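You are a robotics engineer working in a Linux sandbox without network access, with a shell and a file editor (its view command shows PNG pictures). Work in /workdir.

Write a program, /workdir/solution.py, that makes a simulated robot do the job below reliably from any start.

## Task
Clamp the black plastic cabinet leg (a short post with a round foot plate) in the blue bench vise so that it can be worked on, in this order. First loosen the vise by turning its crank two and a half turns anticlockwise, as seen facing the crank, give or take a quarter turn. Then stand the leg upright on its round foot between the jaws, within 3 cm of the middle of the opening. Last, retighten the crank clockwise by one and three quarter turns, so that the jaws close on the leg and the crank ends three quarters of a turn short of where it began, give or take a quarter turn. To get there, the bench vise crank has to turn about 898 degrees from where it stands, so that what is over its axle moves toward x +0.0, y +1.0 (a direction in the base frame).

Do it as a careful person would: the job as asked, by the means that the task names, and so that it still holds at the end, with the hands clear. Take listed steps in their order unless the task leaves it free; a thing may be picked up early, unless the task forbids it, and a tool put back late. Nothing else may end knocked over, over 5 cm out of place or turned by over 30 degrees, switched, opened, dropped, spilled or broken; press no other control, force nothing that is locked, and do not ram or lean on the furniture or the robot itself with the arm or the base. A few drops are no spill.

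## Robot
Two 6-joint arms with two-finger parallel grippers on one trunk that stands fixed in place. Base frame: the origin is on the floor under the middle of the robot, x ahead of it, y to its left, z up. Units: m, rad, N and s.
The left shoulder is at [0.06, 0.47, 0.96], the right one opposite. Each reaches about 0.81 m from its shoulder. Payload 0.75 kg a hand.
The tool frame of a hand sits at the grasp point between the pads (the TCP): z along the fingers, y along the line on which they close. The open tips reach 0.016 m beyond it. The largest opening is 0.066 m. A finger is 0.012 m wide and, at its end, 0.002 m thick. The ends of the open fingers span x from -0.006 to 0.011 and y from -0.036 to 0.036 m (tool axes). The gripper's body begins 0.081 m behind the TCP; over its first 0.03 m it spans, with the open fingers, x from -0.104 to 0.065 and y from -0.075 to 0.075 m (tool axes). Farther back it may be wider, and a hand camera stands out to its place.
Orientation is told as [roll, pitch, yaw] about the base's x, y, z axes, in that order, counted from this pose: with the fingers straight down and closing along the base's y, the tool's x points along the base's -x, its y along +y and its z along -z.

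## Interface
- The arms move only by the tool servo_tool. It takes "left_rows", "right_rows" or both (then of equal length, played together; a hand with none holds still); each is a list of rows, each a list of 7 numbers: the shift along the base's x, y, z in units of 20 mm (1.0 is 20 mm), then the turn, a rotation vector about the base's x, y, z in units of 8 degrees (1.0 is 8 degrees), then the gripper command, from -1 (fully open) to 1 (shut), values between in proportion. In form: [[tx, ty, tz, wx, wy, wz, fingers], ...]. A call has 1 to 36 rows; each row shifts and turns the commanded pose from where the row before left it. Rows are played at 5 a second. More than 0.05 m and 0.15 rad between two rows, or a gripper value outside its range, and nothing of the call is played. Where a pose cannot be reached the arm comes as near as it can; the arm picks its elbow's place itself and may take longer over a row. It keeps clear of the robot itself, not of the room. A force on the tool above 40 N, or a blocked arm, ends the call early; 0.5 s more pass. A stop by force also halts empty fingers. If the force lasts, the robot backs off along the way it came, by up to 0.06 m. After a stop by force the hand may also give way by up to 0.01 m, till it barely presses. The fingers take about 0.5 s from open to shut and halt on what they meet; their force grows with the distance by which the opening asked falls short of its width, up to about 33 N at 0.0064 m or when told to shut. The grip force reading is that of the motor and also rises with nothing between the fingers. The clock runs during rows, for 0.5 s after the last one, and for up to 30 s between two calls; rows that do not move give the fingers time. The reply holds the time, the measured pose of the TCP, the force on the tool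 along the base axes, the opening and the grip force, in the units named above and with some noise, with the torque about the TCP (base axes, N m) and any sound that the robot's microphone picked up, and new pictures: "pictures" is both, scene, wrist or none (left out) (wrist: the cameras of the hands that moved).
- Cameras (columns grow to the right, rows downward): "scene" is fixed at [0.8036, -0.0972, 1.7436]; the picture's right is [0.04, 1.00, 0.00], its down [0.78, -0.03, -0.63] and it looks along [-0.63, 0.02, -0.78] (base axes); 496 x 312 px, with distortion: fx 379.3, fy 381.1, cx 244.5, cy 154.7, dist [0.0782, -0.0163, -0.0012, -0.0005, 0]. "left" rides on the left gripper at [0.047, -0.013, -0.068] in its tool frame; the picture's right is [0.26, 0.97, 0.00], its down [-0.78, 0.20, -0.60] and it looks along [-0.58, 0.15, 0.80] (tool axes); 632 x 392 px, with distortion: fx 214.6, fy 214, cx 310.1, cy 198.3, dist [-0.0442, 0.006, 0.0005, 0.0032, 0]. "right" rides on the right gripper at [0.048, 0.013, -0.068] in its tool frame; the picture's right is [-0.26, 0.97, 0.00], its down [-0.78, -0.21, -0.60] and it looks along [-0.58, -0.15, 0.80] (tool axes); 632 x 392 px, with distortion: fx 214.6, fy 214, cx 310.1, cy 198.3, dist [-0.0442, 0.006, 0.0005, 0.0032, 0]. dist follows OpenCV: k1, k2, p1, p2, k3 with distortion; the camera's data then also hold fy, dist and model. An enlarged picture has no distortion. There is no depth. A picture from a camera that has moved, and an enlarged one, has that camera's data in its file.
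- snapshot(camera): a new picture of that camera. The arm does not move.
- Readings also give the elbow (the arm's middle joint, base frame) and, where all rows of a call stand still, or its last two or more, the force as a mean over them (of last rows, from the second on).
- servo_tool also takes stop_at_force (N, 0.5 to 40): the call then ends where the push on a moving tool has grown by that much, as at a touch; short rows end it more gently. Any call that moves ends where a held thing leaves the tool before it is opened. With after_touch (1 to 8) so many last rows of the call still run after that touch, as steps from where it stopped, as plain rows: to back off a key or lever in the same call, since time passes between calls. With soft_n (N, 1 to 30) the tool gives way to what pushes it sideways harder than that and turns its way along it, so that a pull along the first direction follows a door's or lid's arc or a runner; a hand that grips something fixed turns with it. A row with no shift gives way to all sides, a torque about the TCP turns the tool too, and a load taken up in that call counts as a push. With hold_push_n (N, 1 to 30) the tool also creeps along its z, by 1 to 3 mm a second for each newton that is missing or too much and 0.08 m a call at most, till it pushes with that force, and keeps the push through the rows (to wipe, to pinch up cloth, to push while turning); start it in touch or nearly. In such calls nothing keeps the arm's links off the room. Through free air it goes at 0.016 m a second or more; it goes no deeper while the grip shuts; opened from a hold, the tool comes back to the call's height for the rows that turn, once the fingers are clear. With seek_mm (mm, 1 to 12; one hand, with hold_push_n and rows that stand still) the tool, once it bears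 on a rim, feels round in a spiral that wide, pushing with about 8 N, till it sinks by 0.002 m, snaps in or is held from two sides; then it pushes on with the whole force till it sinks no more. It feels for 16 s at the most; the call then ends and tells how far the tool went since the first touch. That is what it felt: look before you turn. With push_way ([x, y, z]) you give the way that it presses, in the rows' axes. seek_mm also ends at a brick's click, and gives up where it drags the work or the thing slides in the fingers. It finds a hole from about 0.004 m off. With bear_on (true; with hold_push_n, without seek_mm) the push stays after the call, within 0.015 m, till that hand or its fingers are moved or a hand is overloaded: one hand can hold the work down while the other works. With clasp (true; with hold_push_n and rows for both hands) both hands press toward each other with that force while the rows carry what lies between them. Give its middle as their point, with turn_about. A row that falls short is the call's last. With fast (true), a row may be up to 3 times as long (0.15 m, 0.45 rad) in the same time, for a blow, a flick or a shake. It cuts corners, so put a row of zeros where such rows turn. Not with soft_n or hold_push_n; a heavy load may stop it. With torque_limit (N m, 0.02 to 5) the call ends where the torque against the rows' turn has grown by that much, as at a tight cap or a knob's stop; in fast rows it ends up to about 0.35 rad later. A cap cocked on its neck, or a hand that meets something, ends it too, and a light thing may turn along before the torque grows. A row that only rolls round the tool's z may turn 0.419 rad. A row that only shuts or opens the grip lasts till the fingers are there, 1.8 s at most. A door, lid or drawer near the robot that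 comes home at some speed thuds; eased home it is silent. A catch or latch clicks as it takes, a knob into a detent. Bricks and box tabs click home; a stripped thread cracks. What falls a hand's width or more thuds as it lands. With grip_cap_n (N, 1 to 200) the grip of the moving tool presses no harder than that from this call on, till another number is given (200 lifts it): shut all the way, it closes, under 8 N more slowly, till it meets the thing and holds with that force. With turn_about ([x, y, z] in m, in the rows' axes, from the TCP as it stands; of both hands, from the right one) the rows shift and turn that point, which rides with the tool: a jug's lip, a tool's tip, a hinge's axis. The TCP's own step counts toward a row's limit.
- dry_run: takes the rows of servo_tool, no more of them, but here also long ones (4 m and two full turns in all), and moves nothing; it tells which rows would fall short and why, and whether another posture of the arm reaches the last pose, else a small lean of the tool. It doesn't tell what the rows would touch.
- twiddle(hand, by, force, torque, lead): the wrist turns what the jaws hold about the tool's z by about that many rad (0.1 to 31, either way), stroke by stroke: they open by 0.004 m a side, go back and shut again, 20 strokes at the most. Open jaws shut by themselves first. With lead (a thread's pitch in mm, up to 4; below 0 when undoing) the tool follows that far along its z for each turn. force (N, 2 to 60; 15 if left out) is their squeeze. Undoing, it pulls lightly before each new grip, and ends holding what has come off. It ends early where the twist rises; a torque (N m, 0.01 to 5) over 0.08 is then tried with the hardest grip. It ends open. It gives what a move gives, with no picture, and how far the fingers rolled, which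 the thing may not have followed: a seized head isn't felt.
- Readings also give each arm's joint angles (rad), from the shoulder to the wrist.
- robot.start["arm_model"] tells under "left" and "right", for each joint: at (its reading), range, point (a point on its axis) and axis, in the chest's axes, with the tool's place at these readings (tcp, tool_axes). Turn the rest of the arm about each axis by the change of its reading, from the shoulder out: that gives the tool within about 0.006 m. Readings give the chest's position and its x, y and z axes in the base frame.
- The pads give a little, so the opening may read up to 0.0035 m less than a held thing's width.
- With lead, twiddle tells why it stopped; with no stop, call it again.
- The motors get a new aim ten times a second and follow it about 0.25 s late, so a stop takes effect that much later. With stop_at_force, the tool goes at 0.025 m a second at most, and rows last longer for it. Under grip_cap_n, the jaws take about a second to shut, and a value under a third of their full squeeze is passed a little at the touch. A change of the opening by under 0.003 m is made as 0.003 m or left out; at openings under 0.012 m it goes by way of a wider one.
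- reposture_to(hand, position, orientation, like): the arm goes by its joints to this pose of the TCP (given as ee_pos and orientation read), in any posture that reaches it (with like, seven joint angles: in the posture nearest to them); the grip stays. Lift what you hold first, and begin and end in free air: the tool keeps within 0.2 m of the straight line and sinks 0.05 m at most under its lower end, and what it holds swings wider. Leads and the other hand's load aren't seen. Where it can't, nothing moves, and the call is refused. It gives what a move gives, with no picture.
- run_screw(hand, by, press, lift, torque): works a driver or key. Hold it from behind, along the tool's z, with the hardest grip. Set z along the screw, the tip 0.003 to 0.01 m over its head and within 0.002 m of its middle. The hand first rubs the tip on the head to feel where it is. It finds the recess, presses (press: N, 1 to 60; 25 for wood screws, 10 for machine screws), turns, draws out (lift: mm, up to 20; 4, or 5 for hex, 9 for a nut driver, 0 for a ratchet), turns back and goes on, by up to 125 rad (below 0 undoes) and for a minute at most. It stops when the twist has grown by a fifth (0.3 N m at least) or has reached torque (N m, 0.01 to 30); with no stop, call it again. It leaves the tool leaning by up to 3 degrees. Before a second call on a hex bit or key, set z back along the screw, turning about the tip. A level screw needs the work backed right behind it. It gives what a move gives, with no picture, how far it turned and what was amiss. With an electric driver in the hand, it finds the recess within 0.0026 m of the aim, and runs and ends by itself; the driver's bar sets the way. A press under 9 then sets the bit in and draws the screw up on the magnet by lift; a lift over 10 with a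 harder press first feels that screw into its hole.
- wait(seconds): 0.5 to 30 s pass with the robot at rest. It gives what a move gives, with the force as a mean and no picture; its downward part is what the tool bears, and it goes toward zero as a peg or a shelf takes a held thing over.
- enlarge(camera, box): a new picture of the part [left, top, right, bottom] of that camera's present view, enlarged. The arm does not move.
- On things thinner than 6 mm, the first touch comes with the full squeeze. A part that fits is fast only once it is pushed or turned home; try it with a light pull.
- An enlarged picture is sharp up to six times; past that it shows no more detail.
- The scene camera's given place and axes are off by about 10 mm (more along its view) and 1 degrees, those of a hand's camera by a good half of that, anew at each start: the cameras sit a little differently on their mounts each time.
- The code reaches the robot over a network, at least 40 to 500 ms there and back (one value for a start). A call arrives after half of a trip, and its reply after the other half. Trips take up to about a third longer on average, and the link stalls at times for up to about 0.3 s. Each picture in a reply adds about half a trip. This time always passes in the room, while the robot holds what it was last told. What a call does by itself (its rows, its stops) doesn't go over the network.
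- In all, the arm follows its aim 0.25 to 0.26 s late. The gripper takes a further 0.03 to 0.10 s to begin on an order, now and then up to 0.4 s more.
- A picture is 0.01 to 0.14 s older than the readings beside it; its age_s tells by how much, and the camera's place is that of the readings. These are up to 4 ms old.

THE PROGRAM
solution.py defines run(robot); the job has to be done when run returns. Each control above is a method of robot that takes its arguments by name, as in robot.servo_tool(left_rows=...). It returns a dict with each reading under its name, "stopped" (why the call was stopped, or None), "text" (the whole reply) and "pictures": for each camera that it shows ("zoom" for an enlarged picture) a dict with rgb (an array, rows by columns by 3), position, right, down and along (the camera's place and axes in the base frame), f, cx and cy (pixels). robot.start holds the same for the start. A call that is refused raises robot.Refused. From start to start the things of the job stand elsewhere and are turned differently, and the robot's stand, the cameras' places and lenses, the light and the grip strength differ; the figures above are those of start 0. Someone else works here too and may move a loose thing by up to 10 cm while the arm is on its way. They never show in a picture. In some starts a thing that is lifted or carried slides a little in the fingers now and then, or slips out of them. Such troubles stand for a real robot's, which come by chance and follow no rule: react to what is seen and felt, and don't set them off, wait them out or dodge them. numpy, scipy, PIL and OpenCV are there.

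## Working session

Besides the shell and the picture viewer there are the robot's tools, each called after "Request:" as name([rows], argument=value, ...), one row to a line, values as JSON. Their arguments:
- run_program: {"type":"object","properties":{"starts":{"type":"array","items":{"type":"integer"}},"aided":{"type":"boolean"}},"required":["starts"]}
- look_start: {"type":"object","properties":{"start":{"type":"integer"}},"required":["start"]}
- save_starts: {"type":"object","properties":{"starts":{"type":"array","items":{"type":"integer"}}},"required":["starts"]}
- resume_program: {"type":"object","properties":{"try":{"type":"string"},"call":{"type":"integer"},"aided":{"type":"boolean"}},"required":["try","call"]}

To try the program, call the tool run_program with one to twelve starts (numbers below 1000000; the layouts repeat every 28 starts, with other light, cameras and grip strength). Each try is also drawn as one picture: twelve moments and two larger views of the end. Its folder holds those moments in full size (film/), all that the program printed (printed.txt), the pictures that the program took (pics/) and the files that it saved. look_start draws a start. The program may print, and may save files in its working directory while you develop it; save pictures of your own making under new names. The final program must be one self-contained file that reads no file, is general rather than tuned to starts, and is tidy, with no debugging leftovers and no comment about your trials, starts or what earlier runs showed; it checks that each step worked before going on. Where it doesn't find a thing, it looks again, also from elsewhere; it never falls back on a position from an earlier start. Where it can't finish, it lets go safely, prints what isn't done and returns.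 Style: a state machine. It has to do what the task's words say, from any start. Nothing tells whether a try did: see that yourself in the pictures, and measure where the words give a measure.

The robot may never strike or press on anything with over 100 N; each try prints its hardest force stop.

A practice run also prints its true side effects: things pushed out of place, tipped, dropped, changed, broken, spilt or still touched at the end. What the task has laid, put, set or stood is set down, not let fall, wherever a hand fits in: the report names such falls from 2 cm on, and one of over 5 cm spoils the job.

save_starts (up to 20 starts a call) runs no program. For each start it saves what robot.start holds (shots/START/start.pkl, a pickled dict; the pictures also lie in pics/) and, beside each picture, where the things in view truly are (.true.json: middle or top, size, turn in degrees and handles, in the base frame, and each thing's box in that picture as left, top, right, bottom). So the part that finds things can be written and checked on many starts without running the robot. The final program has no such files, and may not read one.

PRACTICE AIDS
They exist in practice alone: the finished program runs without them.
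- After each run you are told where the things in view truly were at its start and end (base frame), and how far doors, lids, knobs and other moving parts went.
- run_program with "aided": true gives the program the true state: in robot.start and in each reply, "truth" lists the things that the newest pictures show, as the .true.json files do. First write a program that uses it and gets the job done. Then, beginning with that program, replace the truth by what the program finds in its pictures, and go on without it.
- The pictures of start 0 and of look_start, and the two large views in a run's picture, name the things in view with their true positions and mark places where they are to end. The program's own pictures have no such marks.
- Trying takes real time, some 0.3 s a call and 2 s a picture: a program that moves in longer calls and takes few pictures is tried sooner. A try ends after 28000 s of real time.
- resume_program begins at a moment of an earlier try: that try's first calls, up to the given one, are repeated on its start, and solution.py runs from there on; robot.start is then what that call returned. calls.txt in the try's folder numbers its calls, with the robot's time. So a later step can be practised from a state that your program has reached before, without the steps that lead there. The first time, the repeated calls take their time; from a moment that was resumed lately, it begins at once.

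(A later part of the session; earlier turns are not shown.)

```bash
cd /workdir; cat dev/p4_job.py
```

```text
# -------------------------------------------------------------------------------- the job

LOOSE = 898 * DEG            # crank positions, from where the crank began
TIGHT = 270 * DEG
TIGHTEST = 215 * DEG
FORK = 0.031                 # the opening that pushes the handle without gripping it
ROOMY = 0.046                # the opening that moves freely along it
ROLL = 0.015                 # how far the handle rolls along a pad for each radian
HANDLE_GRIP = 16             # newtons: moderate, since the handle has to turn between the pads
FACET = 45 * DEG             # the turn from one flat of the leg to the next
CARRY_Z = 1.11               # a leg in the fingers clears the vise, however it points
STAGES = ((-0.075, -0.19, 0), (-0.075, 0.19, 0))   # places beside the vise for the leg
MOST_VISITS = 20

Grip = namedtuple("Grip", "height opening slant")       # slant: fingers to the leg's axis, at least
LOW_ON_HEAD = Grip(0.081, 0.054, 20 * DEG)              # leaves the leg room to slide
HIGH_ON_HEAD = Grip(0.088, 0.054, 20 * DEG)             # leaves the hand room beside the vise
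ON_POST = Grip(0.046, 0.036, 60 * DEG)                  # takes a lying leg from the side
Grasp = namedtuple("Grasp", "grip tilt heading roll")   # roll -1: the hand upside down
Hold = namedtuple("Hold", "foot axis")       # the leg in the tool frame
Goal = namedtuple("Goal", "foot axis like")  # where the leg is to be, and tool axes to keep near


def hold_at(pose, leg):
    axes = rot(leg[ERROR]) @ pose.axes
    return Hold((leg[ORIGIN] - pose.place) @ axes, leg_axes(leg)[:, 2] @ axes)


def carrying_pose(hold, goal, error):
    axes = rot(turn_onto(goal.like @ hold.axis, goal.axis)) @ goal.like
    return Pose(goal.foot - axes @ hold.foot, rot(-error) @ axes)


class GiveUp(Exception):
    """The job cannot be finished."""


class Job:
    """A state machine: each state is a method that returns the next one, or None at the end.

    calibrate -> find_vise -> read_crank -> loosen -> read_crank -> find_leg -> pick_leg ->
    place_leg -> check_leg -> read_crank -> tighten -> read_crank -> check_leg

    The left arm does the job. A leg that has fallen over or is out of its reach is first set
    beside the vise by stage_leg, with the right arm if need be (change_hands).
    """

    def __init__(self, robot):
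        self.robot, self.visits = robot, Counter()
        self.left, self.right = Arm(robot, "left"), Arm(robot, "right")
        self.arm = self.left
        self.vise = self.left_vise = self.first_angle = self.crank_tilt = None
        self.leg = self.last_spot = self.grip = self.hold = self.slot_axes = None
        self.loosened = self.placed = self.tightened = False
        self.failed_plans = self.stalls = 0

    def run(self):
        state = self.calibrate
        while state:
            self.visits[state] += 1
            note('STATE', state.__name__) #DEV
            if self.visits[state] > MOST_VISITS:
                raise GiveUp(f"{state.__name__} keeps failing")
            state = state()

    def undone(self):
        steps = (("loosening the vise", self.loosened), ("standing the leg in it", self.placed),
                 ("retightening it", self.placed and self.tightened))
        return ", ".join(name for name, done in steps if not done) or "the final check"

    def stand_clear(self):
        """Set down whatever is held, and take the hand away."""
        if self.hold:
            self.give_leg_back()
        self.arm.grip(max(self.arm.asked, ROOMY))
        self.arm.travel(self.arm.home)

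    # ---- the vise

    def at_vise(self, x, y, z):
        return self.vise[ORIGIN] + rot(self.vise[YAW] * Z) @ [x, y, z]

    def at_slot(self, x, y, z):
        """A point from the middle of the opening, on the slide."""
        return self.at_vise(x - self.vise[GAP] / 2, y, z + SLIDE_TOP)

    def from_slot(self, point):
        return (point - self.at_slot(0, 0, 0)) @ rot(self.vise[YAW] * Z)

    def attitude(self, tilt, heading):
        """The tool axes to ask for so that the fingers truly lean like that."""
        return rot(-self.vise[ERROR]) @ leaning(tilt, heading)

    def watch_vise(self, view, slack, gap_slack=0.001, angle_slack=0.0, least=0.5):
        fit = track_vise(view, self.vise, slack, gap_slack, angle_slack)
        dev_vise(fit) #DEV
        seen = fit.support(least=100) > least
        if seen:
            self.vise = fit.state
        return seen

    def look_toward(self, spot, distance, heading):
        """A picture with the fingers pointing at a spot from as steeply above as they can."""
        for tilt in np.arange(15, 70, 10) * DEG:
            pose = at_least(backed(Pose(spot, leaning(tilt, heading)), distance), SAFE_Z)
            if self.arm.reaches(pose):
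                self.arm.travel(pose)
                break
        return self.arm.look()

    def scene(self):
        return View(self.robot.snapshot(camera="scene")["pictures"]["scene"])

    def calibrate(self):
        if self.arm.calibrate():
            return self.find_vise if self.vise is None else self.find_leg
        place, axes = self.arm.home
        turn = 0.2 * self.visits[self.calibrate] % 1.5
        self.arm.move(Pose(place, rot(-turn * Z) @ axes))
        self.arm.follow([self.arm.aim] * 2, pictures="wrist")
        return self.calibrate

    def find_vise(self):
        for guess in self.vise_guesses():
            spot = guess[ORIGIN] + [-0.04, 0, JAW_TOP]
            view = self.look_toward(spot, 0.17, guess[YAW] - 75 * DEG)
            fit = scan_for_vise(view, 3 * DEG, around(spot, 0.15))
            if fit:
                angle = 0 if self.vise is None else self.vise[ANGLE]
                self.vise = np.r_[fit.state[:ANGLE], angle]
                if self.watch_vise(view, 0.005, 0.015):
                    return self.read_crank
        raise GiveUp("the vise is nowhere to be seen")

    def vise_guesses(self):
        """Where the vise seems to be; failing that, stretches of the bench to search."""
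        for look, sigma in ((self.scene, DEG), (self.arm.look, 3 * DEG)):
            fit = scan_for_vise(look(), sigma, BENCH_AREA)
            if fit:
                yield fit.state
        for y in np.arange(0.5, -0.2, -0.2):
            yield np.r_[np.mean(BENCH_AREA[0]), y, BENCH_Z, np.zeros(6)]

    # ---- the crank

    def watch_crank(self, view, slack):
        return self.watch_vise(view, slack, angle_slack=5 * DEG)

    def read_crank(self):
        """Measure the crank's angle, from more places if need be, and choose the next step."""
        expected = abs(wrap(CRANK_ANGLES - self.vise[ANGLE])) < 45 * DEG
        scores, angle = 0.1 * expected * (self.first_angle is not None), None
        for side in (0, -0.06, 0.06):
            hub = self.at_vise(CRANK_FACE - self.vise[GAP], side, AXLE_HEIGHT)
            view = self.look_toward(hub - 0.015 * X, 0.145, self.vise[YAW] - 3 * side)
            if not self.watch_vise(view, 0.01, 0.002):
                continue
            scores += crank_scores(view, self.vise)
            angle = CRANK_ANGLES[scores.argmax()]
            rival = scores[abs(wrap(CRANK_ANGLES - angle)) > 25 * DEG].max()
            note('crank', round(angle / DEG), float(scores.max()), float(rival)) #DEV
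            if scores.max() > rival + 0.15:
                break
        if angle is None:
            return self.find_vise
        self.vise[ANGLE] += wrap(angle - self.vise[ANGLE])
        self.watch_crank(view, 0.003)
        if self.first_angle is None:
            return self.loosen
        turned = self.vise[ANGLE] - self.first_angle
        if not self.placed:
            self.loosened = abs(turned - LOOSE) < 30 * DEG
            return self.find_leg if self.loosened else self.loosen
        self.tightened = self.tightened and TIGHTEST - 20 * DEG < turned < TIGHT + 45 * DEG
        return self.check_leg if self.tightened else self.tighten

    def loosen(self):
        self.tightened = False
        if self.take_handle():
            if self.first_angle is None:
                self.first_angle = self.vise[ANGLE]
            self.turn_crank(self.first_angle + LOOSE)
        self.leave_handle()
        return self.read_crank

    def tighten(self):
        """If the crank will not go on, the leg jams the jaws and has to be set in afresh."""
        before = self.vise[ANGLE]
        if self.take_handle() and self.turn_crank(self.first_angle + TIGHT):
            self.tightened = self.snug_crank()
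        self.leave_handle()
        stalled = not self.tightened and before - self.vise[ANGLE] < 20 * DEG
        self.stalls = self.stalls + 1 if stalled else 0
        self.placed = self.stalls < 2
        return self.read_crank

    def crank_pose(self, angle, y, z):
        """A pose at y and z from the axle, abreast of the handle when the crank has that angle."""
        x = CRANK_FACE - 0.04 - self.vise[GAP] - SCREW_LEAD * (angle - self.vise[ANGLE]) / TURN
        return Pose(self.at_vise(x, y, z + AXLE_HEIGHT), self.attitude(self.crank_tilt, self.vise[YAW]))

    def handle_pose(self, angle, aside=0.0, up=0.0):
        """The pose that has the handle between the pads. At the bottom of the circle only
        the fingertips reach it, since the robot's deck may lie just below."""
        z = max(CRANK_RADIUS * np.cos(angle) + up, 0.014 - CRANK_RADIUS)
        return self.crank_pose(angle, CRANK_RADIUS * np.sin(angle) + aside, z)

    def from_axle(self):
        """The TCP's y and z from the crank's axle."""
        return self.from_slot(self.arm.pose.place)[1:] + [0, SLIDE_TOP - AXLE_HEIGHT]

    def reckon_angle(self, angle):
        self.vise[GAP] += SCREW_LEAD * (angle - self.vise[ANGLE]) / TURN
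        self.vise[ANGLE] = angle

    def holds_handle(self):
        return 0.012 < self.arm.opening < 0.028

    def take_handle(self):
        """Choose a lean that the arm can keep all round the circle, and grip the handle."""
        arm, circle = self.arm, self.vise[ANGLE] + np.arange(24) * TURN / 24
        for tilt in np.array([35, 42, 28, 35]) * DEG:
            self.crank_tilt = tilt
            if arm.reaches(*[self.handle_pose(angle) for angle in circle]):
                break
        note('crank way', float(self.crank_tilt / DEG)) #DEV
        arm.asked = OPEN
        if not arm.travel(raised(self.handle_pose(self.vise[ANGLE]), 0.04)):
            return False
        self.watch_crank(arm.look(), 0.005)
        return arm.move(self.handle_pose(self.vise[ANGLE]), 0.01) and self.grip_handle(0)

    def turn_crank(self, target):
        """Turn stroke by stroke, with a look after each. Over the top and the bottom the loose
        fingers push the handle, and at the sides they grip it. False if the crank sticks or
        the handle is lost."""
        idle = 0
        while idle < 3:
            angle = self.vise[ANGLE]
            way, left = np.sign(target - angle), abs(target - angle)
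            if left < 6 * DEG:
                return True
            past_level = way * wrap(2 * angle + np.pi) / 2
            regrips = np.array([0, 36, 68] if way * np.sin(angle) > 0 else [0, 47]) * DEG
            ends = regrips[regrips > past_level + 14 * DEG]
            if len(ends) and past_level > -52 * DEG:
                done = self.grip_stroke(way * min(left, ends[0] - past_level))
            else:
                done = self.push_stroke(way * min(left, 48 * DEG, (-40 * DEG - past_level) % np.pi))
            if not done:
                break
            self.arm.grip(ROOMY)
            self.watch_crank(self.arm.look(), 0.004)
            dev_crank(self, 'look') #DEV
            idle = idle + 1 if way * (self.vise[ANGLE] - angle) < 4 * DEG else 0
        return False

    def seat_fingers(self, up=0.0, sag=0.0):
        """Bring the loose fingers level with the handle; sag is how far the hand hangs low."""
        arm, pose = self.arm, self.handle_pose(self.vise[ANGLE], up=up)
        if arm.asked != ROOMY:
            arm.grip(ROOMY)
        for _ in range(3):
            aim = raised(pose, sag)
            if not arm.follow(line(arm.aim, aim, 0.012) + [aim]):
                return False
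            miss = pose.place[2] - arm.pose.place[2]
            if abs(miss) < 0.003:
                break
            sag += miss
        return True

    def push_stroke(self, step):
        arm, angle = self.arm, self.vise[ANGLE]
        side, play = np.sign(step * np.cos(angle)), FORK / 2 - HANDLE_RADIUS
        if arm.asked != ROOMY:
            arm.grip(ROOMY)
        if not (arm.move(self.handle_pose(angle), 0.012) and arm.grip(FORK)):
            return False
        corners = [self.handle_pose(angle + t * step, side * (play + 0.006)) for t in np.linspace(0, 1, 7)]
        done = arm.follow(through([arm.aim] + corners, 0.005))
        angles = angle + step * np.linspace(-0.2, 1.2, 100)
        misses = CRANK_RADIUS * np.sin(angles) + side * play - self.from_axle()[0]
        self.reckon_angle(angles[abs(misses).argmin()])
        dev_crank(self, 'fork') #DEV
        return done

    def grip_handle(self, rise):
        """Take a fresh grip, with room for the handle to roll back between the pads."""
        return (self.seat_fingers(-0.006 * rise, 0.009 if rise < 0 else 0.0)
                and self.arm.grip(SHUT, HANDLE_GRIP) and self.holds_handle())

    def grip_stroke(self, step):
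        """Raise or lower the gripped handle in short moves, each from where the hand has got to."""
        arm, first = self.arm, self.vise[ANGLE]
        way, side = np.sign(step), np.sign(np.sin(first))
        rise = -way * side

        def track(angle):
            """The y and z of a pad on which the handle rolls."""
            return np.array([CRANK_RADIUS * np.sin(angle),
                             CRANK_RADIUS * np.cos(angle) - side * ROLL * (angle - first)]).T

        if not self.grip_handle(rise):
            return False
        dev_crank(self, 'grip') #DEV
        offset, lead = self.from_axle() - track(first), 0.014 if rise > 0 else -0.008
        for _ in range(6):
            angle = self.vise[ANGLE]
            left = way * (first + step - angle)
            if left < 5 * DEG:
                break
            ahead = angle + way * min(left, 15 * DEG)
            y, z = self.from_axle() + track(ahead) - track(angle) + [way * 0.007 * np.cos(ahead), lead]
            z = max(z, 0.007 - CRANK_RADIUS)
            if not (arm.move(self.crank_pose(ahead, y, z), 0.006) and self.holds_handle()):
                self.reckon_angle((angle + ahead) / 2)
                return False
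            lead, angles = np.clip(z - self.from_axle()[1], -0.015, 0.03), ahead + span(25, 0.5) * DEG
            misses = np.linalg.norm(track(angles) + offset - self.from_axle(), axis=1)
            self.reckon_angle(angles[misses.argmin()])
            dev_crank(self, 'side') #DEV
        return True

    def snug_crank(self):
        """Turn on in small steps until the jaws press on the leg and the hand falls behind."""
< truncated lines 329-413 >
...  depth = -min((points @ axes[2]).min() for _, points in finger_shape(grasp.grip.opening))
        room = FOOT_RADIUS + grasp.grip.height * np.cos(LYING_LEAN)
        return backed(pose, max(depth + 0.001 - room, 0) / np.cos(grasp.tilt))

    def approach_leg(self, grasp, distances):
        """Come nearer picture by picture; False if the leg is no longer there."""
        lean_sigma = 0 if is_standing(self.leg) else 0.1
        for distance in distances:
            view = self.arm.look()
            self.watch_vise(view, 0.008, 0.0005)
            sigma = [0.008, 0.008, 0.004] + [DEG] * 3 + [lean_sigma] * 2
            fit = track_leg(view, [self.leg], sigma, self.vise)
            dev_leg('near', fit) #DEV
            if max(fit.support(LEG_PARTS), fit.support(LEG_PARTS[-1:], 40) - 0.2) < 0.55:
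                return False
            self.leg = fit.state
            if not self.arm.settle(backed(self.grasp_pose(grasp), distance), 0.002):
                return False
        return True

    def take_leg(self, grasp):
        """Close the fingers on the leg as last seen, and lift it a little."""
        self.hold, self.grip, self.failed_plans = hold_at(self.arm.pose, self.leg), grasp.grip, 0
        self.arm.grip(SHUT)
        self.arm.move(raised(self.arm.aim, 0.025), 0.007)

    def holds_leg(self):
        return 0.018 < self.arm.opening < 0.046

    def held_leg(self, slide=0.0, swing=0.0):
        """The state of the leg in the fingers, if it has slid down or swung between the pads."""
        tcp, axes = self.arm.pose
        axes = rot(self.vise[ERROR]) @ axes @ rot(swing * Y)
        foot = tcp + axes @ self.hold.foot - slide * Z
        return np.r_[foot, self.vise[ERROR], turn_onto(Z, axes @ self.hold.axis)[:2]]

    def watch_hold(self, view):
        """See how the leg sits in the fingers now; False if that cannot be made out."""
        if not self.holds_leg():
            return False
        build, sigma = leg_builder(view, self.vise), [0.005] * 3 + [0] * 3 + [3 * DEG] * 2
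        guesses = [self.held_leg(slide) for slide in np.arange(-0.004, 0.02, 0.004)]
        fits = [refine(view, build, guess, guess, sigma) for guess in guesses]
        if max(fit.support(LEG_PARTS) for fit in fits) < 0.6:
            fits += [track_leg(view, [self.held_leg(slide, swing) for swing in span(48, 8) * DEG], sigma, self.vise)
                     for slide in (0, 0.01)]
        fit = max(fits, key=lambda fit: fit.support(LEG_PARTS))
        dev_leg('held', fit) #DEV
        if fit.support(LEG_PARTS) < 0.5:
            return False
        self.hold = hold_at(self.arm.pose, fit.state)
        return True

    # ---- standing the leg in the vise

    def pick_leg(self):
        arm, (grasp, roomy) = self.arm, self.plan_pick()
        if not grasp:
            return self.stage_leg
        note('grasp', round(grasp.tilt / DEG), round(grasp.heading / DEG), grasp.grip.height * 1000, roomy) #DEV
        arm.asked = grasp.grip.opening
        there = arm.travel(backed(self.grasp_pose(grasp), 0.11)) and self.approach_leg(grasp, (0.045, 0, 0))
        if there and roomy:
            grasp = self.grasp_on_flats(grasp)
            there = arm.settle(self.grasp_pose(grasp), 0.002) and self.approach_leg(grasp, [0])
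        if not there:
            arm.move(backed(arm.aim, 0.05))
            return self.find_leg
        self.take_leg(grasp)
        return self.place_leg if self.watch_hold(arm.look()) else self.give_leg_back

    def plan_pick(self):
        """Choose the steepest grasp on the leg's head, if possible with room to turn the hand
        round it. Returns the grasp and whether there is that room."""
        for grip, room in ((LOW_ON_HEAD, FACET / 2), (HIGH_ON_HEAD, FACET / 2), (HIGH_ON_HEAD, 0)):
            for tilt in np.arange(20, 61, 5) * DEG:
                for heading in self.arm.bearing(self.leg) + sorted(span(60, 7.5) * DEG, key=abs):
                    grasp = Grasp(grip, tilt, heading, 1)
                    poses = [self.grasp_pose(grasp, turn) for turn in (0, -room, room)]
                    way = [backed(poses[0], 0.11), backed(poses[0], 0.05)] + poses
                    way += [raised(pose, 0.025) for pose in poses]
                    if self.arm.long_enough(way) and self.hand_is_clear(way, grip) and self.arm.reaches(*way):
                        if not self.plan_slot(grasp):
                            break
                        return grasp, room > 0
        return None, False

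    def plan_slot(self, grasp):
        """Choose how the hand will stand the leg in the vise, flats toward the jaws."""
        for heading in self.vise[YAW] - np.array([90, 45]) * DEG:
            pose = Pose(self.at_slot(0, 0, grasp.grip.height), self.attitude(grasp.tilt, heading))
            if self.arm.reaches(raised(pose, 0.085), pose):
                self.slot_axes = leaning(grasp.tilt, heading)
                return True
        return False

    def grasp_on_flats(self, grasp):
        """The leg is not quite round, and across its corners it would jam the jaws early.
        Three trial grips tell the heading at which the pads lie on its flats."""
        turns, widths = np.array([0, 1, -1]) * FACET / 3, []
        for turn in turns:
            self.arm.settle(self.grasp_pose(grasp, turn), 0.002)
            self.arm.grip(SHUT)
            widths.append(self.arm.opening)
            self.arm.grip(grasp.grip.opening)
        best = np.angle(-np.exp(1j * turns * TURN / FACET) @ widths) * FACET / TURN
        note('widths', np.array(widths) * 1000, float(best / DEG)) #DEV
        return grasp._replace(heading=grasp.heading + best)

    def over_slide(self, y, height):
        goal = Goal(self.at_slot(0, y, height), Z, self.slot_axes)
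        return carrying_pose(self.hold, goal, self.vise[ERROR])

    def lift_over_jaws(self):
        """Rise above the jaws, drawing back beside the vise if the arm is too stretched for it."""
        arm, top = self.arm, self.over_slide(0.015, 0.072)
        x, y, _ = self.from_slot(arm.pose.place)
        for back in np.arange(0, 0.2, 0.02) * (abs(y) > 0.09):
            aside = np.sign(y) * max(abs(y) - back, min(abs(y), 0.13))
            gate = Pose(np.r_[self.at_slot(x - back, aside, 0)[:2], top.place[2]], arm.aim.axes)
            if arm.reaches(raised(gate, 0.04)):
                break
        risen = arm.move(raised(gate, 0.015), 0.015) and arm.rise(top.place[2])
        note('gate', float(back), (arm.pose.place - gate.place) * 1000, (arm.aim.place - gate.place) * 1000, dev_foot(self)) #DEV
        return risen and self.holds_leg() and arm.move(at_least(top, arm.aim.place[2]), 0.02)

    def place_leg(self):
        """Lower the leg between the jaws, looking at both before each step."""
        arm = self.arm
        if not self.lift_over_jaws():
            return self.give_leg_back
        for y, height in ((0.012, 0.066), (0.01, 0.056), (0.008, 0.034), (0.004, 0.008), (0.002, -0.001)):
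            view = arm.look()
            view.cover(leg_builder(view)(self.held_leg()), 3)
            self.watch_vise(view, 0.005, least=0.4)
            if not (self.watch_hold(arm.view()) and arm.reaches(self.over_slide(y, height))):
                return self.give_leg_back
            note('foot', self.from_slot(self.held_leg()[ORIGIN]) * 1000, self.held_leg()[LEAN] / DEG, dev_foot(self)) #DEV
            arm.settle(self.over_slide(y, height), 0.0012 if height > 0 else 0.003, 0.005)
        note('down', self.from_slot(self.held_leg()[ORIGIN]) * 1000, self.held_leg()[LEAN] / DEG, dev_foot(self)) #DEV
        if not self.holds_leg() or self.from_slot(self.held_leg()[ORIGIN])[2] > 0.012:
            return self.give_leg_back
        arm.grip(self.grip.opening)
        self.hold, self.last_spot = None, arm.pose.place
        arm.move(raised(backed(arm.aim, 0.02), 0.04), 0.012)
        return self.check_leg

    def check_leg(self):
        """Look whether the leg stands upright in the middle of the opening."""
        self.placed = False
        for heading in self.vise[YAW] - np.array([80, 50, 20]) * DEG:
            view = self.look_toward(self.at_slot(0, 0, 0.06), 0.11, heading)
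            self.watch_vise(view, 0.008, 0.002)
            guess = np.r_[self.at_slot(0, 0, 0), self.vise[ERROR], 0, 0]
            fit = track_leg(view, [guess], [0.003, 0.01, 0.001] + [0] * 3 + [2 * DEG] * 2, self.vise)
            dev_leg('check', fit) #DEV
            if (fit.support(LEG_PARTS) > 0.55 and np.linalg.norm(fit.state[LEAN]) < 6 * DEG
                    and np.linalg.norm(self.from_slot(fit.state[ORIGIN])) < 0.025):
                self.placed = True
                break
        return None if self.placed and self.tightened else self.read_crank

    # ---- setting the leg beside the vise

    def bench_way(self, pose):
        """From a pose high above the bench, where the hand has room to turn, along the fingers
        to a pose at the bench, and from there straight up and back again."""
        arm, before = self.arm, backed(pose, 0.06)
        outward = (pose.place - arm.shoulder)[:2]
        place = np.r_[arm.shoulder[:2] + outward * min(0.5 / np.linalg.norm(outward), 1), CARRY_Z]
        hub, turned = Pose(place, leaning(45 * DEG, arm.bearing(place))), Pose(place, pose.axes)
        return [hub, turned, arm.lifted(before, CARRY_Z), before, pose, arm.lifted(pose, CARRY_Z), turned, hub]

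    def can_visit(self, pose, grip):
        way = self.bench_way(pose)
        return (self.arm.long_enough(way + [raised(pose, 0.04)])
                and self.hand_is_clear(through(way, 0.03), grip) and self.arm.reaches(*way))

    def stage_grasps(self, grip):
        """The grasps that the arm can make, those first that suit standing the leg up."""
        axis, rated = leg_axes(self.leg)[:, 2], []
        for tilt, turn, roll in grid((10, 20, 30, 38, 46, 54, 62), span(90, 18), (1, -1)):
            grasp = Grasp(grip, tilt * DEG, self.arm.bearing(self.leg) + turn * DEG, roll)
            pose = self.grasp_pose(grasp)
            shallow = np.linalg.norm(pose.place - self.leg[ORIGIN] - grip.height * axis)
            slant = np.arccos(-axis @ pose.axes[:, 2])
            if shallow < 0.009 and grip.slant < slant < np.pi - grip.slant and self.can_visit(pose, grip):
                rated.append((abs(slant - 50 * DEG) + 2 * abs(pose.axes[2, 1]) + 0.002 * abs(turn), grasp))
        return [grasp for _, grasp in sorted(rated)]

    def upright_goals(self, hold):
        roll = np.eye(3) if hold.axis[0] < 0 else rot(np.pi * Z)
        stages = [self.at_vise(*stage) for stage in STAGES if hold.axis[2] < 0]
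        return [Goal(stage, Z, leaning(45 * DEG, self.arm.bearing(stage) + turn * DEG) @ roll)
                for stage in stages for turn in sorted(span(75, 25), key=abs)]

    def lying_goal(self, pose, stage, heading):
        """The leg lying as it does now, but with its foot toward that heading."""
        axis = leg_axes(self.leg)[:, 2]
        turn = rot((heading - np.arctan2(-axis[1], -axis[0])) * Z)
        foot = self.at_vise(*stage) - LEG_HEIGHT / 2 * turn @ axis * [1, 1, 0] + FOOT_RADIUS * Z
        return Goal(foot, turn @ axis, turn @ rot(self.leg[ERROR]) @ pose.axes)

    def stage_plans(self):
        """Pairs of a grasp and a goal: the leg upright, or else lying with its head as nearly
        toward the robot as can be, so that it can be stood up next."""
        poses = {grasp: self.grasp_pose(grasp) for grip in (LOW_ON_HEAD, ON_POST) for grasp in self.stage_grasps(grip)}
        note('grasps', len(poses)) #DEV
        for grasp, pose in poses.items():
            for goal in self.upright_goals(hold_at(pose, self.leg)):
                yield grasp, goal
        if not is_standing(self.leg):
            headings = sorted(span(180, 30) * DEG, key=abs)
            for stage, heading, grasp in itertools.product(STAGES[::-1], headings, poses):
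                yield grasp, self.lying_goal(poses[grasp], stage, heading)

    def plan_stage(self):
        for grasp, goal in self.stage_plans():
            hold = hold_at(self.grasp_pose(grasp), self.leg)
            if self.can_visit(carrying_pose(hold, goal, self.vise[ERROR]), grasp.grip):
                return grasp, goal
        return None, None

    def stage_leg(self):
        """Move a leg that cannot go straight into the vise to the bench beside it."""
        arm, (grasp, goal) = self.arm, self.plan_stage()
        if not grasp:
            return self.no_way("the leg is out of reach")
        note('stage', arm.side, grasp.grip.height * 1000, np.array(grasp[1:3]) / DEG, grasp.roll, goal.foot * 1000, goal.axis, goal.like[:, 2]) #DEV
        way = self.bench_way(self.grasp_pose(grasp))
        arm.asked = grasp.grip.opening
        if arm.travel(way[0]) and arm.route(way[1:4]) and self.approach_leg(grasp, (0.035, 0, 0)):
            self.take_leg(grasp)
            self.put_down(goal)
        else:
            arm.route([backed(arm.aim, 0.04)] + way[2::-1])
        return self.find_leg if arm is self.left else self.change_hands

    def give_leg_back(self):
        """The carry went wrong: stand the leg on the bench if it is still in the fingers."""
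        if not self.holds_leg():
            self.put_down(None)
            return self.check_leg
        goals = (goal for goal in self.upright_goals(self.hold)
                 if self.can_visit(carrying_pose(self.hold, goal, self.vise[ERROR]), self.grip))
        axes = rot(self.vise[ERROR]) @ self.arm.pose.axes
        self.put_down(next(goals, Goal(self.at_vise(*STAGES[0]), axes @ self.hold.axis, axes)))
        return self.find_leg

    def put_down(self, goal):
        """Carry the leg to a goal, lower it until the bench bears it, and let go."""
        arm, self.last_spot = self.arm, self.arm.pose.place
        arm.rise(arm.lifted(arm.pose, CARRY_Z).place[2] - 0.005)
        arm.route(self.bench_way(arm.aim)[6:])
        if self.holds_leg():
            self.watch_hold(arm.look())
            pose = carrying_pose(self.hold, goal, self.vise[ERROR])
            way = self.bench_way(pose)[::-1]
            arm.route(way[:3] + [raised(pose, 0.035)])
            for _ in range(14):
                before = arm.pose.place[2]
                arm.move(raised(arm.aim, -0.006), 0.003)
                if before < pose.place[2] + 0.02 and arm.pose.place[2] > before - 0.002:
                    break
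            note('put', (arm.pose.place - pose.place) * 1000, dev_foot(self)) #DEV
            self.last_spot = arm.pose.place
            arm.grip(self.grip.opening)
            arm.route([raised(arm.aim, 0.008)] + way[4:])
        arm.grip(OPEN)
        self.hold = None


def run(robot):
    job = Job(robot)
    try:
        job.run()
        print("Done: the leg is clamped upright in the vise.")
    except (GiveUp, robot.Refused) as reason:
        print(f"Not done: {job.undone()} ({reason}).")
    with contextlib.suppress(robot.Refused):
        job.stand_clear()
```

```bash
cd /workdir; sed -n 325,416p dev/p4_job.py
```

```text
        return True

    def snug_crank(self):
        """Turn on in small steps until the jaws press on the leg and the hand falls behind."""
        arm, angle = self.arm, self.vise[ANGLE]
        if not self.grip_handle(np.sign(np.sin(angle))):
            return False
        free_lag = None
        for angle in np.arange(angle - 16 * DEG, self.first_angle + TIGHTEST, -6 * DEG):
            if not arm.move(self.handle_pose(angle), 0.007):
                break
            dev_crank(self, 'snug') #DEV
            lag = np.linalg.norm(arm.aim.place - arm.pose.place)
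            free_lag = free_lag or lag
            if lag > free_lag + 0.006 or np.linalg.norm(arm.reading("wrist_force")) > 30:
                break
        self.reckon_angle(angle + 25 * DEG)
        return self.holds_handle()

    def leave_handle(self):
        self.arm.grip(ROOMY)
        self.arm.move(at_least(self.arm.aim, SAFE_Z), 0.015)
        self.arm.asked = OPEN

    # ---- finding and taking the leg

    def leg_spots(self):
        """Places worth a close look for the leg, and how far round them to search."""
        fit = scan_for_leg(self.scene(), around(self.at_vise(0, -0.1, 0), 0.3), BENCH_Z, np.zeros(3), needed=0.5)
        dev_leg('scene', fit) #DEV
        if fit:
            middle = fit.state[ORIGIN] + LEG_HEIGHT / 2 * leg_axes(fit.state)[:, 2]
            yield np.r_[middle[:2], BENCH_Z], 0.15
        if self.last_spot is not None:
            yield np.r_[self.last_spot[:2], BENCH_Z], 0.2
            yield self.at_slot(0, 0, 0), 0.1
            yield self.at_slot(0, 0, JAW_TOP - SLIDE_TOP), 0.1
        for x, y in ((-0.02, -0.17), (-0.02, -0.35), (-0.02, 0.17), (0.15, -0.2), (0.15, 0.1)):
            yield self.at_vise(x, y, 0), 0.15

    def find_leg(self):
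        """Look for the leg, from a different side each time."""
        turn = np.array([0, -25, 25])[self.visits[self.find_leg] % 3 - 1] * DEG
        for spot, half in self.leg_spots():
            heading = self.arm.bearing(spot) + turn
            view = self.look_toward(spot + rot(heading * Z) @ [-0.05, 0, 0.04], 0.2, heading)
            self.watch_vise(view, 0.01)
            fit = scan_for_leg(view, around(spot, half), spot[2], self.vise[ERROR], self.vise)
            dev_leg('scan', fit) #DEV
            if fit:
                self.leg = fit.state
                ready = self.arm is self.left and is_standing(self.leg)
                return self.pick_leg if ready else self.stage_leg
        return self.no_way("the leg is nowhere to be seen")

    def no_way(self, reason):
        """Let the other arm try, unless both have tried twice."""
        self.failed_plans += 1
        if self.failed_plans >= 4:
            raise GiveUp(reason)
        return self.change_hands

    def change_hands(self):
        """Each arm has its own errors, and so its own idea of the vise."""
        self.arm.travel(self.arm.home)
        if self.arm is self.left:
            self.arm, self.left_vise = self.right, self.vise
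            self.vise = np.r_[self.vise[ORIGIN], np.zeros(3), self.vise[YAW:]]
        else:
            self.arm, self.vise = self.left, self.left_vise
        return self.find_leg if self.arm.mount else self.calibrate

    def hand_is_clear(self, poses, grip):
        """Whether the hand keeps off the vise, and all but its fingers off the bench."""
        shape = moved(vise_shape(self.vise[GAP], self.vise[ANGLE]), rot(self.vise[YAW] * Z), self.vise[ORIGIN])
        hand = hand_points(grip.opening)
        points = np.array([place + hand @ (rot(self.vise[ERROR]) @ axes).T for place, axes in poses])
        return (points[:, hand[:, 2] < -0.045, 2].min() > BENCH_Z + 0.012
                and keeps_off(points.reshape(-1, 3), shape, 0.008))

    def grasp_pose(self, grasp, turn=0.0):
        """The pose that has the leg between the pads, as deep as the bench allows."""
        axis, along = leg_axes(self.leg)[:, 2], leaning(grasp.tilt, grasp.heading + turn)[:, 2]
        across = grasp.roll * unit(np.cross(axis, along))
        axes = np.c_[np.cross(across, along), across, along]
        pose = Pose(self.leg[ORIGIN] + grasp.grip.height * axis, rot(-self.leg[ERROR]) @ axes)
        if is_standing(self.leg):
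            return pose
        depth = -min((points @ axes[2]).min() for _, points in finger_shape(grasp.grip.opening))
        room = FOOT_RADIUS + grasp.grip.height * np.cos(LYING_LEAN)
        return backed(pose, max(depth + 0.001 - room, 0) / np.cos(grasp.tilt))
```

```bash
cd /workdir; cat dev/p3_arm.py; cat dev/p2_find.py
```

```text
# -------------------------------------------------------------------------------- the arm

OPEN, SHUT = 0.066, 0.0
ROW_SHIFT, ROW_TURN, MOST_ROWS = 0.02, 8 * DEG, 36
FINGERS_DOWN = np.diag([-1.0, 1.0, -1.0])
WRIST_TO_TCP, WRIST_REACH = 0.2, 0.592
SAFE_Z = 1.08                # the hand travels above the vise and its crank

Pose = namedtuple("Pose", "place axes")


def leaning(tilt, heading):
    """Tool axes with the fingers leaning from straight down toward a heading."""
    return rot(heading * Z) @ rot(-tilt * Y) @ FINGERS_DOWN


def line(start, end, step=0.03, turn=0.12):
    """The poses after start on the straight way to end."""
    shift, spin = end.place - start.place, rotvec(end.axes @ start.axes.T)
    count = int(max(np.linalg.norm(shift) / step, np.linalg.norm(spin) / turn)) + 1
    return [Pose(start.place + t * shift, rot(t * spin) @ start.axes)
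            for t in np.arange(1, count + 1) / count]


def near(a, b, shift, turn):
    return np.linalg.norm(a.place - b.place) < shift and np.linalg.norm(rotvec(a.axes @ b.axes.T)) < turn


def backed(pose, distance):
    return Pose(pose.place - distance * pose.axes[:, 2], pose.axes)


def raised(pose, height):
    return Pose(pose.place + height * Z, pose.axes)


def at_least(pose, z):
    return raised(pose, max(z - pose.place[2], 0))


def through(corners, step):
    return [pose for a, b in zip(corners, corners[1:]) for pose in line(a, b, step)]


def hand_points(opening):
    """Points all over the fingers, the gripper's body and the camera, in the tool frame."""
    corners = [points for _, points in finger_shape(opening)]
    fingers = [(points[:, None] * t + points * (1 - t)).reshape(-1, 3)
               for points in corners[::len(FINGER)] for t in (0.25, 0.5)]
    body = grid(np.linspace(-0.104, 0.065, 12), span(0.075, 0.015), (-0.081, -0.111))
    camera = grid((0.03, 0.05, 0.07), span(0.04, 0.02), (-0.064, -0.09))
    return np.vstack(corners + fingers + [body, camera])


def keeps_off(points, shape, margin):
    """Whether all the points stay about that far from the shape."""
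    for _, corners in shape:
        close = points[((points > corners.min(0) - margin) & (points < corners.max(0) + margin)).all(1)]
        if len(close):
            planes = ConvexHull(corners).equations
            if (close @ planes[:, :3].T + planes[:, 3]).max(1).min() < margin:
                return False
    return True


class Arm:
    """One arm, with the pose that it was last told (aim) and its latest readings."""

    def __init__(self, robot, side):
        self.robot, self.side, self.reply = robot, side, robot.start
        self.home = self.aim = self.pose
        self.astray, self.asked, self.mount = False, OPEN, None
        shoulder = robot.start["arm_model"][side]["point"][1]
        self.shoulder = np.add(robot.start["chest position"], shoulder)

    def reading(self, name):
        return np.array(self.reply[f"{self.side}_{name}"])

    @property
    def pose(self):
        turn = Rotation.from_euler("xyz", self.reading("orientation")).as_matrix()
        return Pose(self.reading("ee_pos"), turn @ FINGERS_DOWN)

    @property
    def opening(self):
        return float(self.reading("gripper_width"))

    def rows(self, path):
        grip = 1 - 2 * self.asked / OPEN
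        return [np.r_[(b.place - a.place) / ROW_SHIFT, rotvec(b.axes @ a.axes.T) / ROW_TURN, grip].tolist()
                for a, b in zip([self.aim] + path, path)]

    def follow(self, path, **options):
        """Play a list of poses; False if the arm was stopped or could not get there."""
        for first in range(0, len(path), MOST_ROWS):
            piece = path[first:first + MOST_ROWS]
            self.reply = self.robot.servo_tool(**{f"{self.side}_rows": self.rows(piece)}, **options)
            self.aim, short = piece[-1], "out of reach" in self.reply["text"]
            if self.reply["stopped"] or (short and not near(self.pose, self.aim, 0.03, 6 * DEG)):
                self.aim, self.astray = self.pose, True
                return False
            self.astray |= short
        return True

    def move(self, pose, step=0.03, **options):
        return self.follow(line(self.aim, pose, step), **options)

    def route(self, corners):
        return self.follow(through([self.aim] + corners, 0.025))

    def travel(self, pose):
        """Go to a pose by a way that stays above the vise in between."""
        if self.astray:
            self.move(self.lifted(self.aim, SAFE_Z))
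            self.anchor()
        return self.route([self.lifted(self.aim, SAFE_Z), at_least(pose, SAFE_Z), pose])

    def lifted(self, pose, z):
        """The pose raised to that height, or as near to it as the arm is long enough for."""
        wrist = backed(pose, WRIST_TO_TCP).place - self.shoulder
        room = np.sqrt(max(WRIST_REACH ** 2 - wrist[:2] @ wrist[:2], 0)) - wrist[2] - 0.001
        return at_least(pose, min(z, pose.place[2] + room))

    def rise(self, z):
        """Go straight up until the readings show that height; the joints lag on the way up."""
        for _ in range(4):
            if self.pose.place[2] > z - 0.005 or not self.move(raised(self.aim, z - self.pose.place[2]), 0.01):
                break
        return self.pose.place[2] > z - 0.015

    def anchor(self):
        """After a stop the aim is only known roughly: tell the arm its pose outright."""
        place, axes = self.aim
        try:
            self.reply = self.robot.reposture_to(
                hand=self.side, position=place.tolist(), like=self.reading("joint angles").tolist(),
                orientation=Rotation.from_matrix(axes @ FINGERS_DOWN).as_euler("xyz").tolist())
            self.astray = False
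            note('anchor', (self.pose.place - place) * 1000) #DEV
        except self.robot.Refused:
            note('anchor refused') #DEV
            self.aim = self.pose

    def settle(self, pose, tolerance=0.0012, step=0.01, **options):
        """Move, and make up for the soft joints until the readings show the pose."""
        for _ in range(5):
            if near(self.pose, pose, tolerance, DEG):
                break
            place, axes = self.pose
            aim = Pose(self.aim.place + pose.place - place, pose.axes @ axes.T @ self.aim.axes)
            if not self.follow(line(self.aim, aim, step) + [aim] * 2, **options):
                return False
        return True

    def grip(self, opening, force=200):
        self.asked = opening
        return self.follow([self.aim] * (5 if opening == SHUT else 2), grip_cap_n=force)

    def long_enough(self, poses):
        return all(np.linalg.norm(backed(pose, WRIST_TO_TCP).place - self.shoulder) < WRIST_REACH
                   for pose in poses)

    def reaches(self, *poses):
        if not self.long_enough(poses):
            return False
        try:
            reply = self.robot.dry_run(**{f"{self.side}_rows": self.rows(list(poses))})
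        except self.robot.Refused:
            return False
        return "fall short" not in reply["text"]

    def bearing(self, spot):
        """The heading from the shoulder to a spot."""
        return np.arctan2(spot[1] - self.shoulder[1], spot[0] - self.shoulder[0])

    def calibrate(self):
        """Find the hand camera's true mount from the latest picture; False if unsure."""
        self.mount, support = fit_mount(View(self.reply["pictures"][self.side]), *self.pose, self.opening)
        return support > 0.6

    def look(self):
        """Stand still and take a picture with the hand camera."""
        self.follow([self.aim] * 2, pictures="wrist")
        return self.view()

    def view(self):
        view, (tcp, axes) = View(self.reply["pictures"][self.side]), self.pose
        view.axes, view.place, view.pivot = axes @ self.mount.axes, tcp + axes @ self.mount.place, tcp
        into_camera = self.mount.axes.T
        view.cover(moved(finger_shape(self.opening), into_camera, -into_camera @ self.mount.place), 3)
        return view


# ------------------------------------------------------------------------- finding things
# A fitted state begins with the thing's origin and the turn by which the camera's true axes
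# differ from those read. For a hand camera that turn is about the TCP, so the origin is the
# reading at which the fingertips would truly meet it.

ORIGIN, ERROR = slice(0, 3), slice(3, 6)
YAW, GAP, ANGLE = 6, 7, 8
LEAN = slice(6, 8)
BENCH_AREA = ((0.25, 0.85), (-0.6, 0.6))
VISE_PARTS = range(len(VISE_BODY + VISE_JAW))
LEG_PARTS = range(len(LEG))
CRANK_PARTS = range(len(VISE_PARTS) + 2, len(VISE_PARTS) + len(CRANK))
CRANK_ANGLES = np.arange(-180, 180, 4) * DEG

Mount = namedtuple("Mount", "axes place")


def fit_mount(view, tcp, tool_axes, opening):
    """Where the hand camera really sits in the tool frame, from how the fingers show."""
    axes, place = tool_axes.T @ view.axes, tool_axes.T @ (view.place - tcp)

    def build(state):
        true_axes = rot(state[ERROR]) @ axes
        return moved(finger_shape(opening), true_axes.T, -true_axes.T @ (place + state[ORIGIN]))

    shifts = grid(*[span(0.018, 0.002)] * 3)
    state, _ = sweep(view, build, np.zeros(6), [0, 1, 2], shifts, blur=4, step=12)
    fit = refine(view, build, state, np.zeros(6), [0.006] * 3 + [0.005] * 3, (12, 8, 6, 4, 3, 2))
    return Mount(rot(fit.state[ERROR]) @ axes, place + fit.state[ORIGIN]), fit.support()


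def vise_builder(view, parts=slice(None)):
    def build(state):
        shape = moved(vise_shape(state[GAP], state[ANGLE])[parts], rot(state[YAW] * Z))
        return view.relative(shape, state[ORIGIN], state[ERROR])
    return build


def leg_axes(state):
    """The leg's frame, with z from the foot to the head; LEAN is its turn from upright."""
    return rot(np.r_[state[LEAN], 0])


def is_standing(state):
    return np.linalg.norm(state[LEAN]) < 15 * DEG


def turn_onto(start, end):
    """The rotation vector of the shortest turn from one direction onto another."""
    return np.cross(start, end) / np.sinc(np.arccos(np.clip(start @ end, -0.999, 1)) / np.pi)


def leg_builder(view, vise=None):
    """The leg alone, or together with the vise that may hide part of it."""
    others = [] if vise is None else vise_builder(view, slice(len(VISE_PARTS)))(vise)
    return lambda state: view.relative(moved(LEG, leg_axes(state)), state[ORIGIN], state[ERROR]) + others


def around(spot, half):
    return [(middle - half, middle + half) for middle in spot[:2]]


def scan_bench(view, build, states, size, count, area):
    """The best few places on the bench for a thing about that size, posed like one of states."""
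    found = []
    (x0, x1), (y0, y1) = area
    for x, y in grid(np.arange(x0 + 0.05, x1, 0.1), np.arange(y0 + 0.05, y1, 0.1)):
        middle = (np.array([x, y, BENCH_Z]) - view.place) @ view.axes
        pixel = view.project(middle) / view.free.shape[::-1]
        if middle[2] < 0.08 or abs(pixel - 0.5).max() > 0.6:
            continue
        blur = np.clip(0.004 * view.focal[0] / middle[2], 1.2, 4.0)
        shifts = grid(*[span(0.06, size / 20)] * 2)
        for state in states:
            found.append(sweep(view, build, np.r_[x, y, state[2:]], [0, 1], shifts, blur, 2 * blur))
    found.sort(key=lambda item: -item[1])
    best = []
    for state, _ in found:
        if all(np.linalg.norm(state[:2] - other[:2]) > size / 3 for other in best):
            best.append(state)
    return best[:count]


def scan_for_vise(view, error_sigma, area):
    """The vise in that area of the bench, or None."""
    build = vise_builder(view, slice(len(VISE_PARTS)))
    guess = np.r_[0, 0, BENCH_Z, np.zeros(4), 0.05, 0]
    sigma = [0.03, 0.03, 0.012] + [error_sigma] * 3 + [0.3, 0.02, 0]
    fits = []
    for state in scan_bench(view, build, [guess], 0.16, 3, area):
        shifts = grid(span(0.015, 0.005), span(0.015, 0.005), span(0.02, 0.01), span(0.3, 0.1))
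        best, _ = sweep(view, build, state, [0, 1, 2, YAW], shifts)
        fits.append(refine(view, build, best, state, sigma, (10, 8, 6, 4, 3, 2, 2)))
    best = max(fits, key=lambda fit: fit.support(least=90), default=None)
    return best if best and best.support(least=90) > 0.5 else None


def track_vise(view, state, slack, gap_slack=0.002, angle_slack=0.0):
    """Refit the vise in a hand camera's picture; slack is how far off its origin may be."""
    parts = slice(None) if angle_slack else slice(len(VISE_PARTS))
    build = vise_builder(view, parts)
    sigma = [slack] * 3 + [3 * DEG] * 3 + [0, gap_slack, angle_slack]
    distance = np.linalg.norm(state[ORIGIN] + JAW_TOP * Z - view.place)
    blur = np.clip(0.3 * slack * view.focal[0] / distance, 2.5, 5)
    shifts = grid(*[span(2, 0.5)] * 3) * slack
    best, _ = sweep(view, build, state, [0, 1, 2], shifts, blur, 10)
    best, _ = sweep(view, build, best, [3, 4, 5], grid(*[span(4 * DEG, DEG)] * 3), blur, 10)
    best, _ = sweep(view, build, best, [GAP], span(2, 0.2)[:, None] * gap_slack)
    if angle_slack:
        best, _ = sweep(view, build, best, [ANGLE], span(3, 0.2)[:, None] * angle_slack, 2.5)
    fits = [refine(view, build, start, state, sigma, (14, 10, 7, 5, 3, 2, 2))
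            for start in (state, best)]
    return max(fits, key=lambda fit: fit.hits.sum())


def crank_scores(view, state):
    """How well the crank's outline suits the picture at each of CRANK_ANGLES."""
    build = vise_builder(view, slice(CRANK_PARTS[0] - 1, None))
    colour = cv2.GaussianBlur(view.colour, (0, 0), 1.5)
    nudges = grid(*[span(3, 1.5)] * 2)[:, None]
    scores = []
    for angle in CRANK_ANGLES:
        outline = Outline(view, build(np.r_[state[:ANGLE], angle]))
        inside, outside = (outline.pixels + nudges + side * outline.normals for side in (-2.5, 2.5))
        sides = sample(colour, inside), sample(colour, outside)
        score = np.where(outline.inner == "dark", (darker(*sides) + bluer(*sides)) / 2, bluer(*sides))
        free = sample(view.free, inside) * sample(view.free, outside) * (outline.part > 0)
        scores.append(((score * free).sum(1) / (free.sum(1) + 20)).max())
    return np.array(scores)


def track_leg(view, guesses, sigma, vise=None):
    """Refit the leg near the first guess or a better one; sigma is how far off a guess may be."""
    distance = np.linalg.norm(guesses[0][ORIGIN] - view.place)
    blur = np.clip(0.003 * view.focal[0] / distance, 1.2, 4)
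    shifts = grid(*[span(2.5, 0.25) * s for s in sigma[:2]], span(2, 1) * sigma[2])
    swept = [sweep(view, leg_builder(view), guess, [0, 1, 2], shifts, blur, 2 * blur) for guess in guesses]
    best = np.argsort([-score for _, score in swept])[:2]
    reaches = np.maximum(blur * np.array([3, 2, 1.5, 1, 0.5]), 2)
    fits = [refine(view, leg_builder(view, vise), start, prior, sigma, reaches)
            for start, prior in [(guesses[0], guesses[0])] + [(swept[i][0], guesses[i]) for i in best]]
    return max(fits, key=lambda fit: fit.support(LEG_PARTS))


def swivelled(state, angle):
    """The leg turned about the vertical through its middle."""
    turn, half = rot(angle * Z), LEG_HEIGHT / 2 * leg_axes(state)[:, 2]
    return np.r_[state[ORIGIN] + half - turn @ half, state[ERROR], turn[:2, :2] @ state[LEAN]]


def scan_for_leg(view, area, level, error, vise=None, needed=0.65):
    """The leg, standing or else lying on something at that level, or None."""
    def rating(fit):
        return fit.support(LEG_PARTS, 25 if is_standing(fit.state) else 35)

    build, sigma = leg_builder(view), [0.006] * 3 + [DEG] * 3
    standing = np.r_[0, 0, level, error, 0, 0]
    fits = [track_leg(view, [state], sigma + [0, 0], vise)
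            for state in scan_bench(view, build, [standing], 0.06, 4, area)]
    if max(map(rating, fits), default=0) < 0.87:
        lying = np.r_[0, 0, level + FOOT_RADIUS, error, LYING_LEAN, 0]
        guesses = [swivelled(lying, angle) for angle in np.arange(18) * TURN / 18]
        for state, end in itertools.product(scan_bench(view, build, guesses, 0.06, 4, area), (0, np.pi)):
            near_by = [swivelled(state, end + turn * DEG) for turn in (0, -10, 10, -20, 20)]
            fits.append(track_leg(view, near_by, sigma + [0.1, 0.1], vise))
    best = max(fits, key=rating, default=None)
    return best if best and rating(best) > needed else None
```

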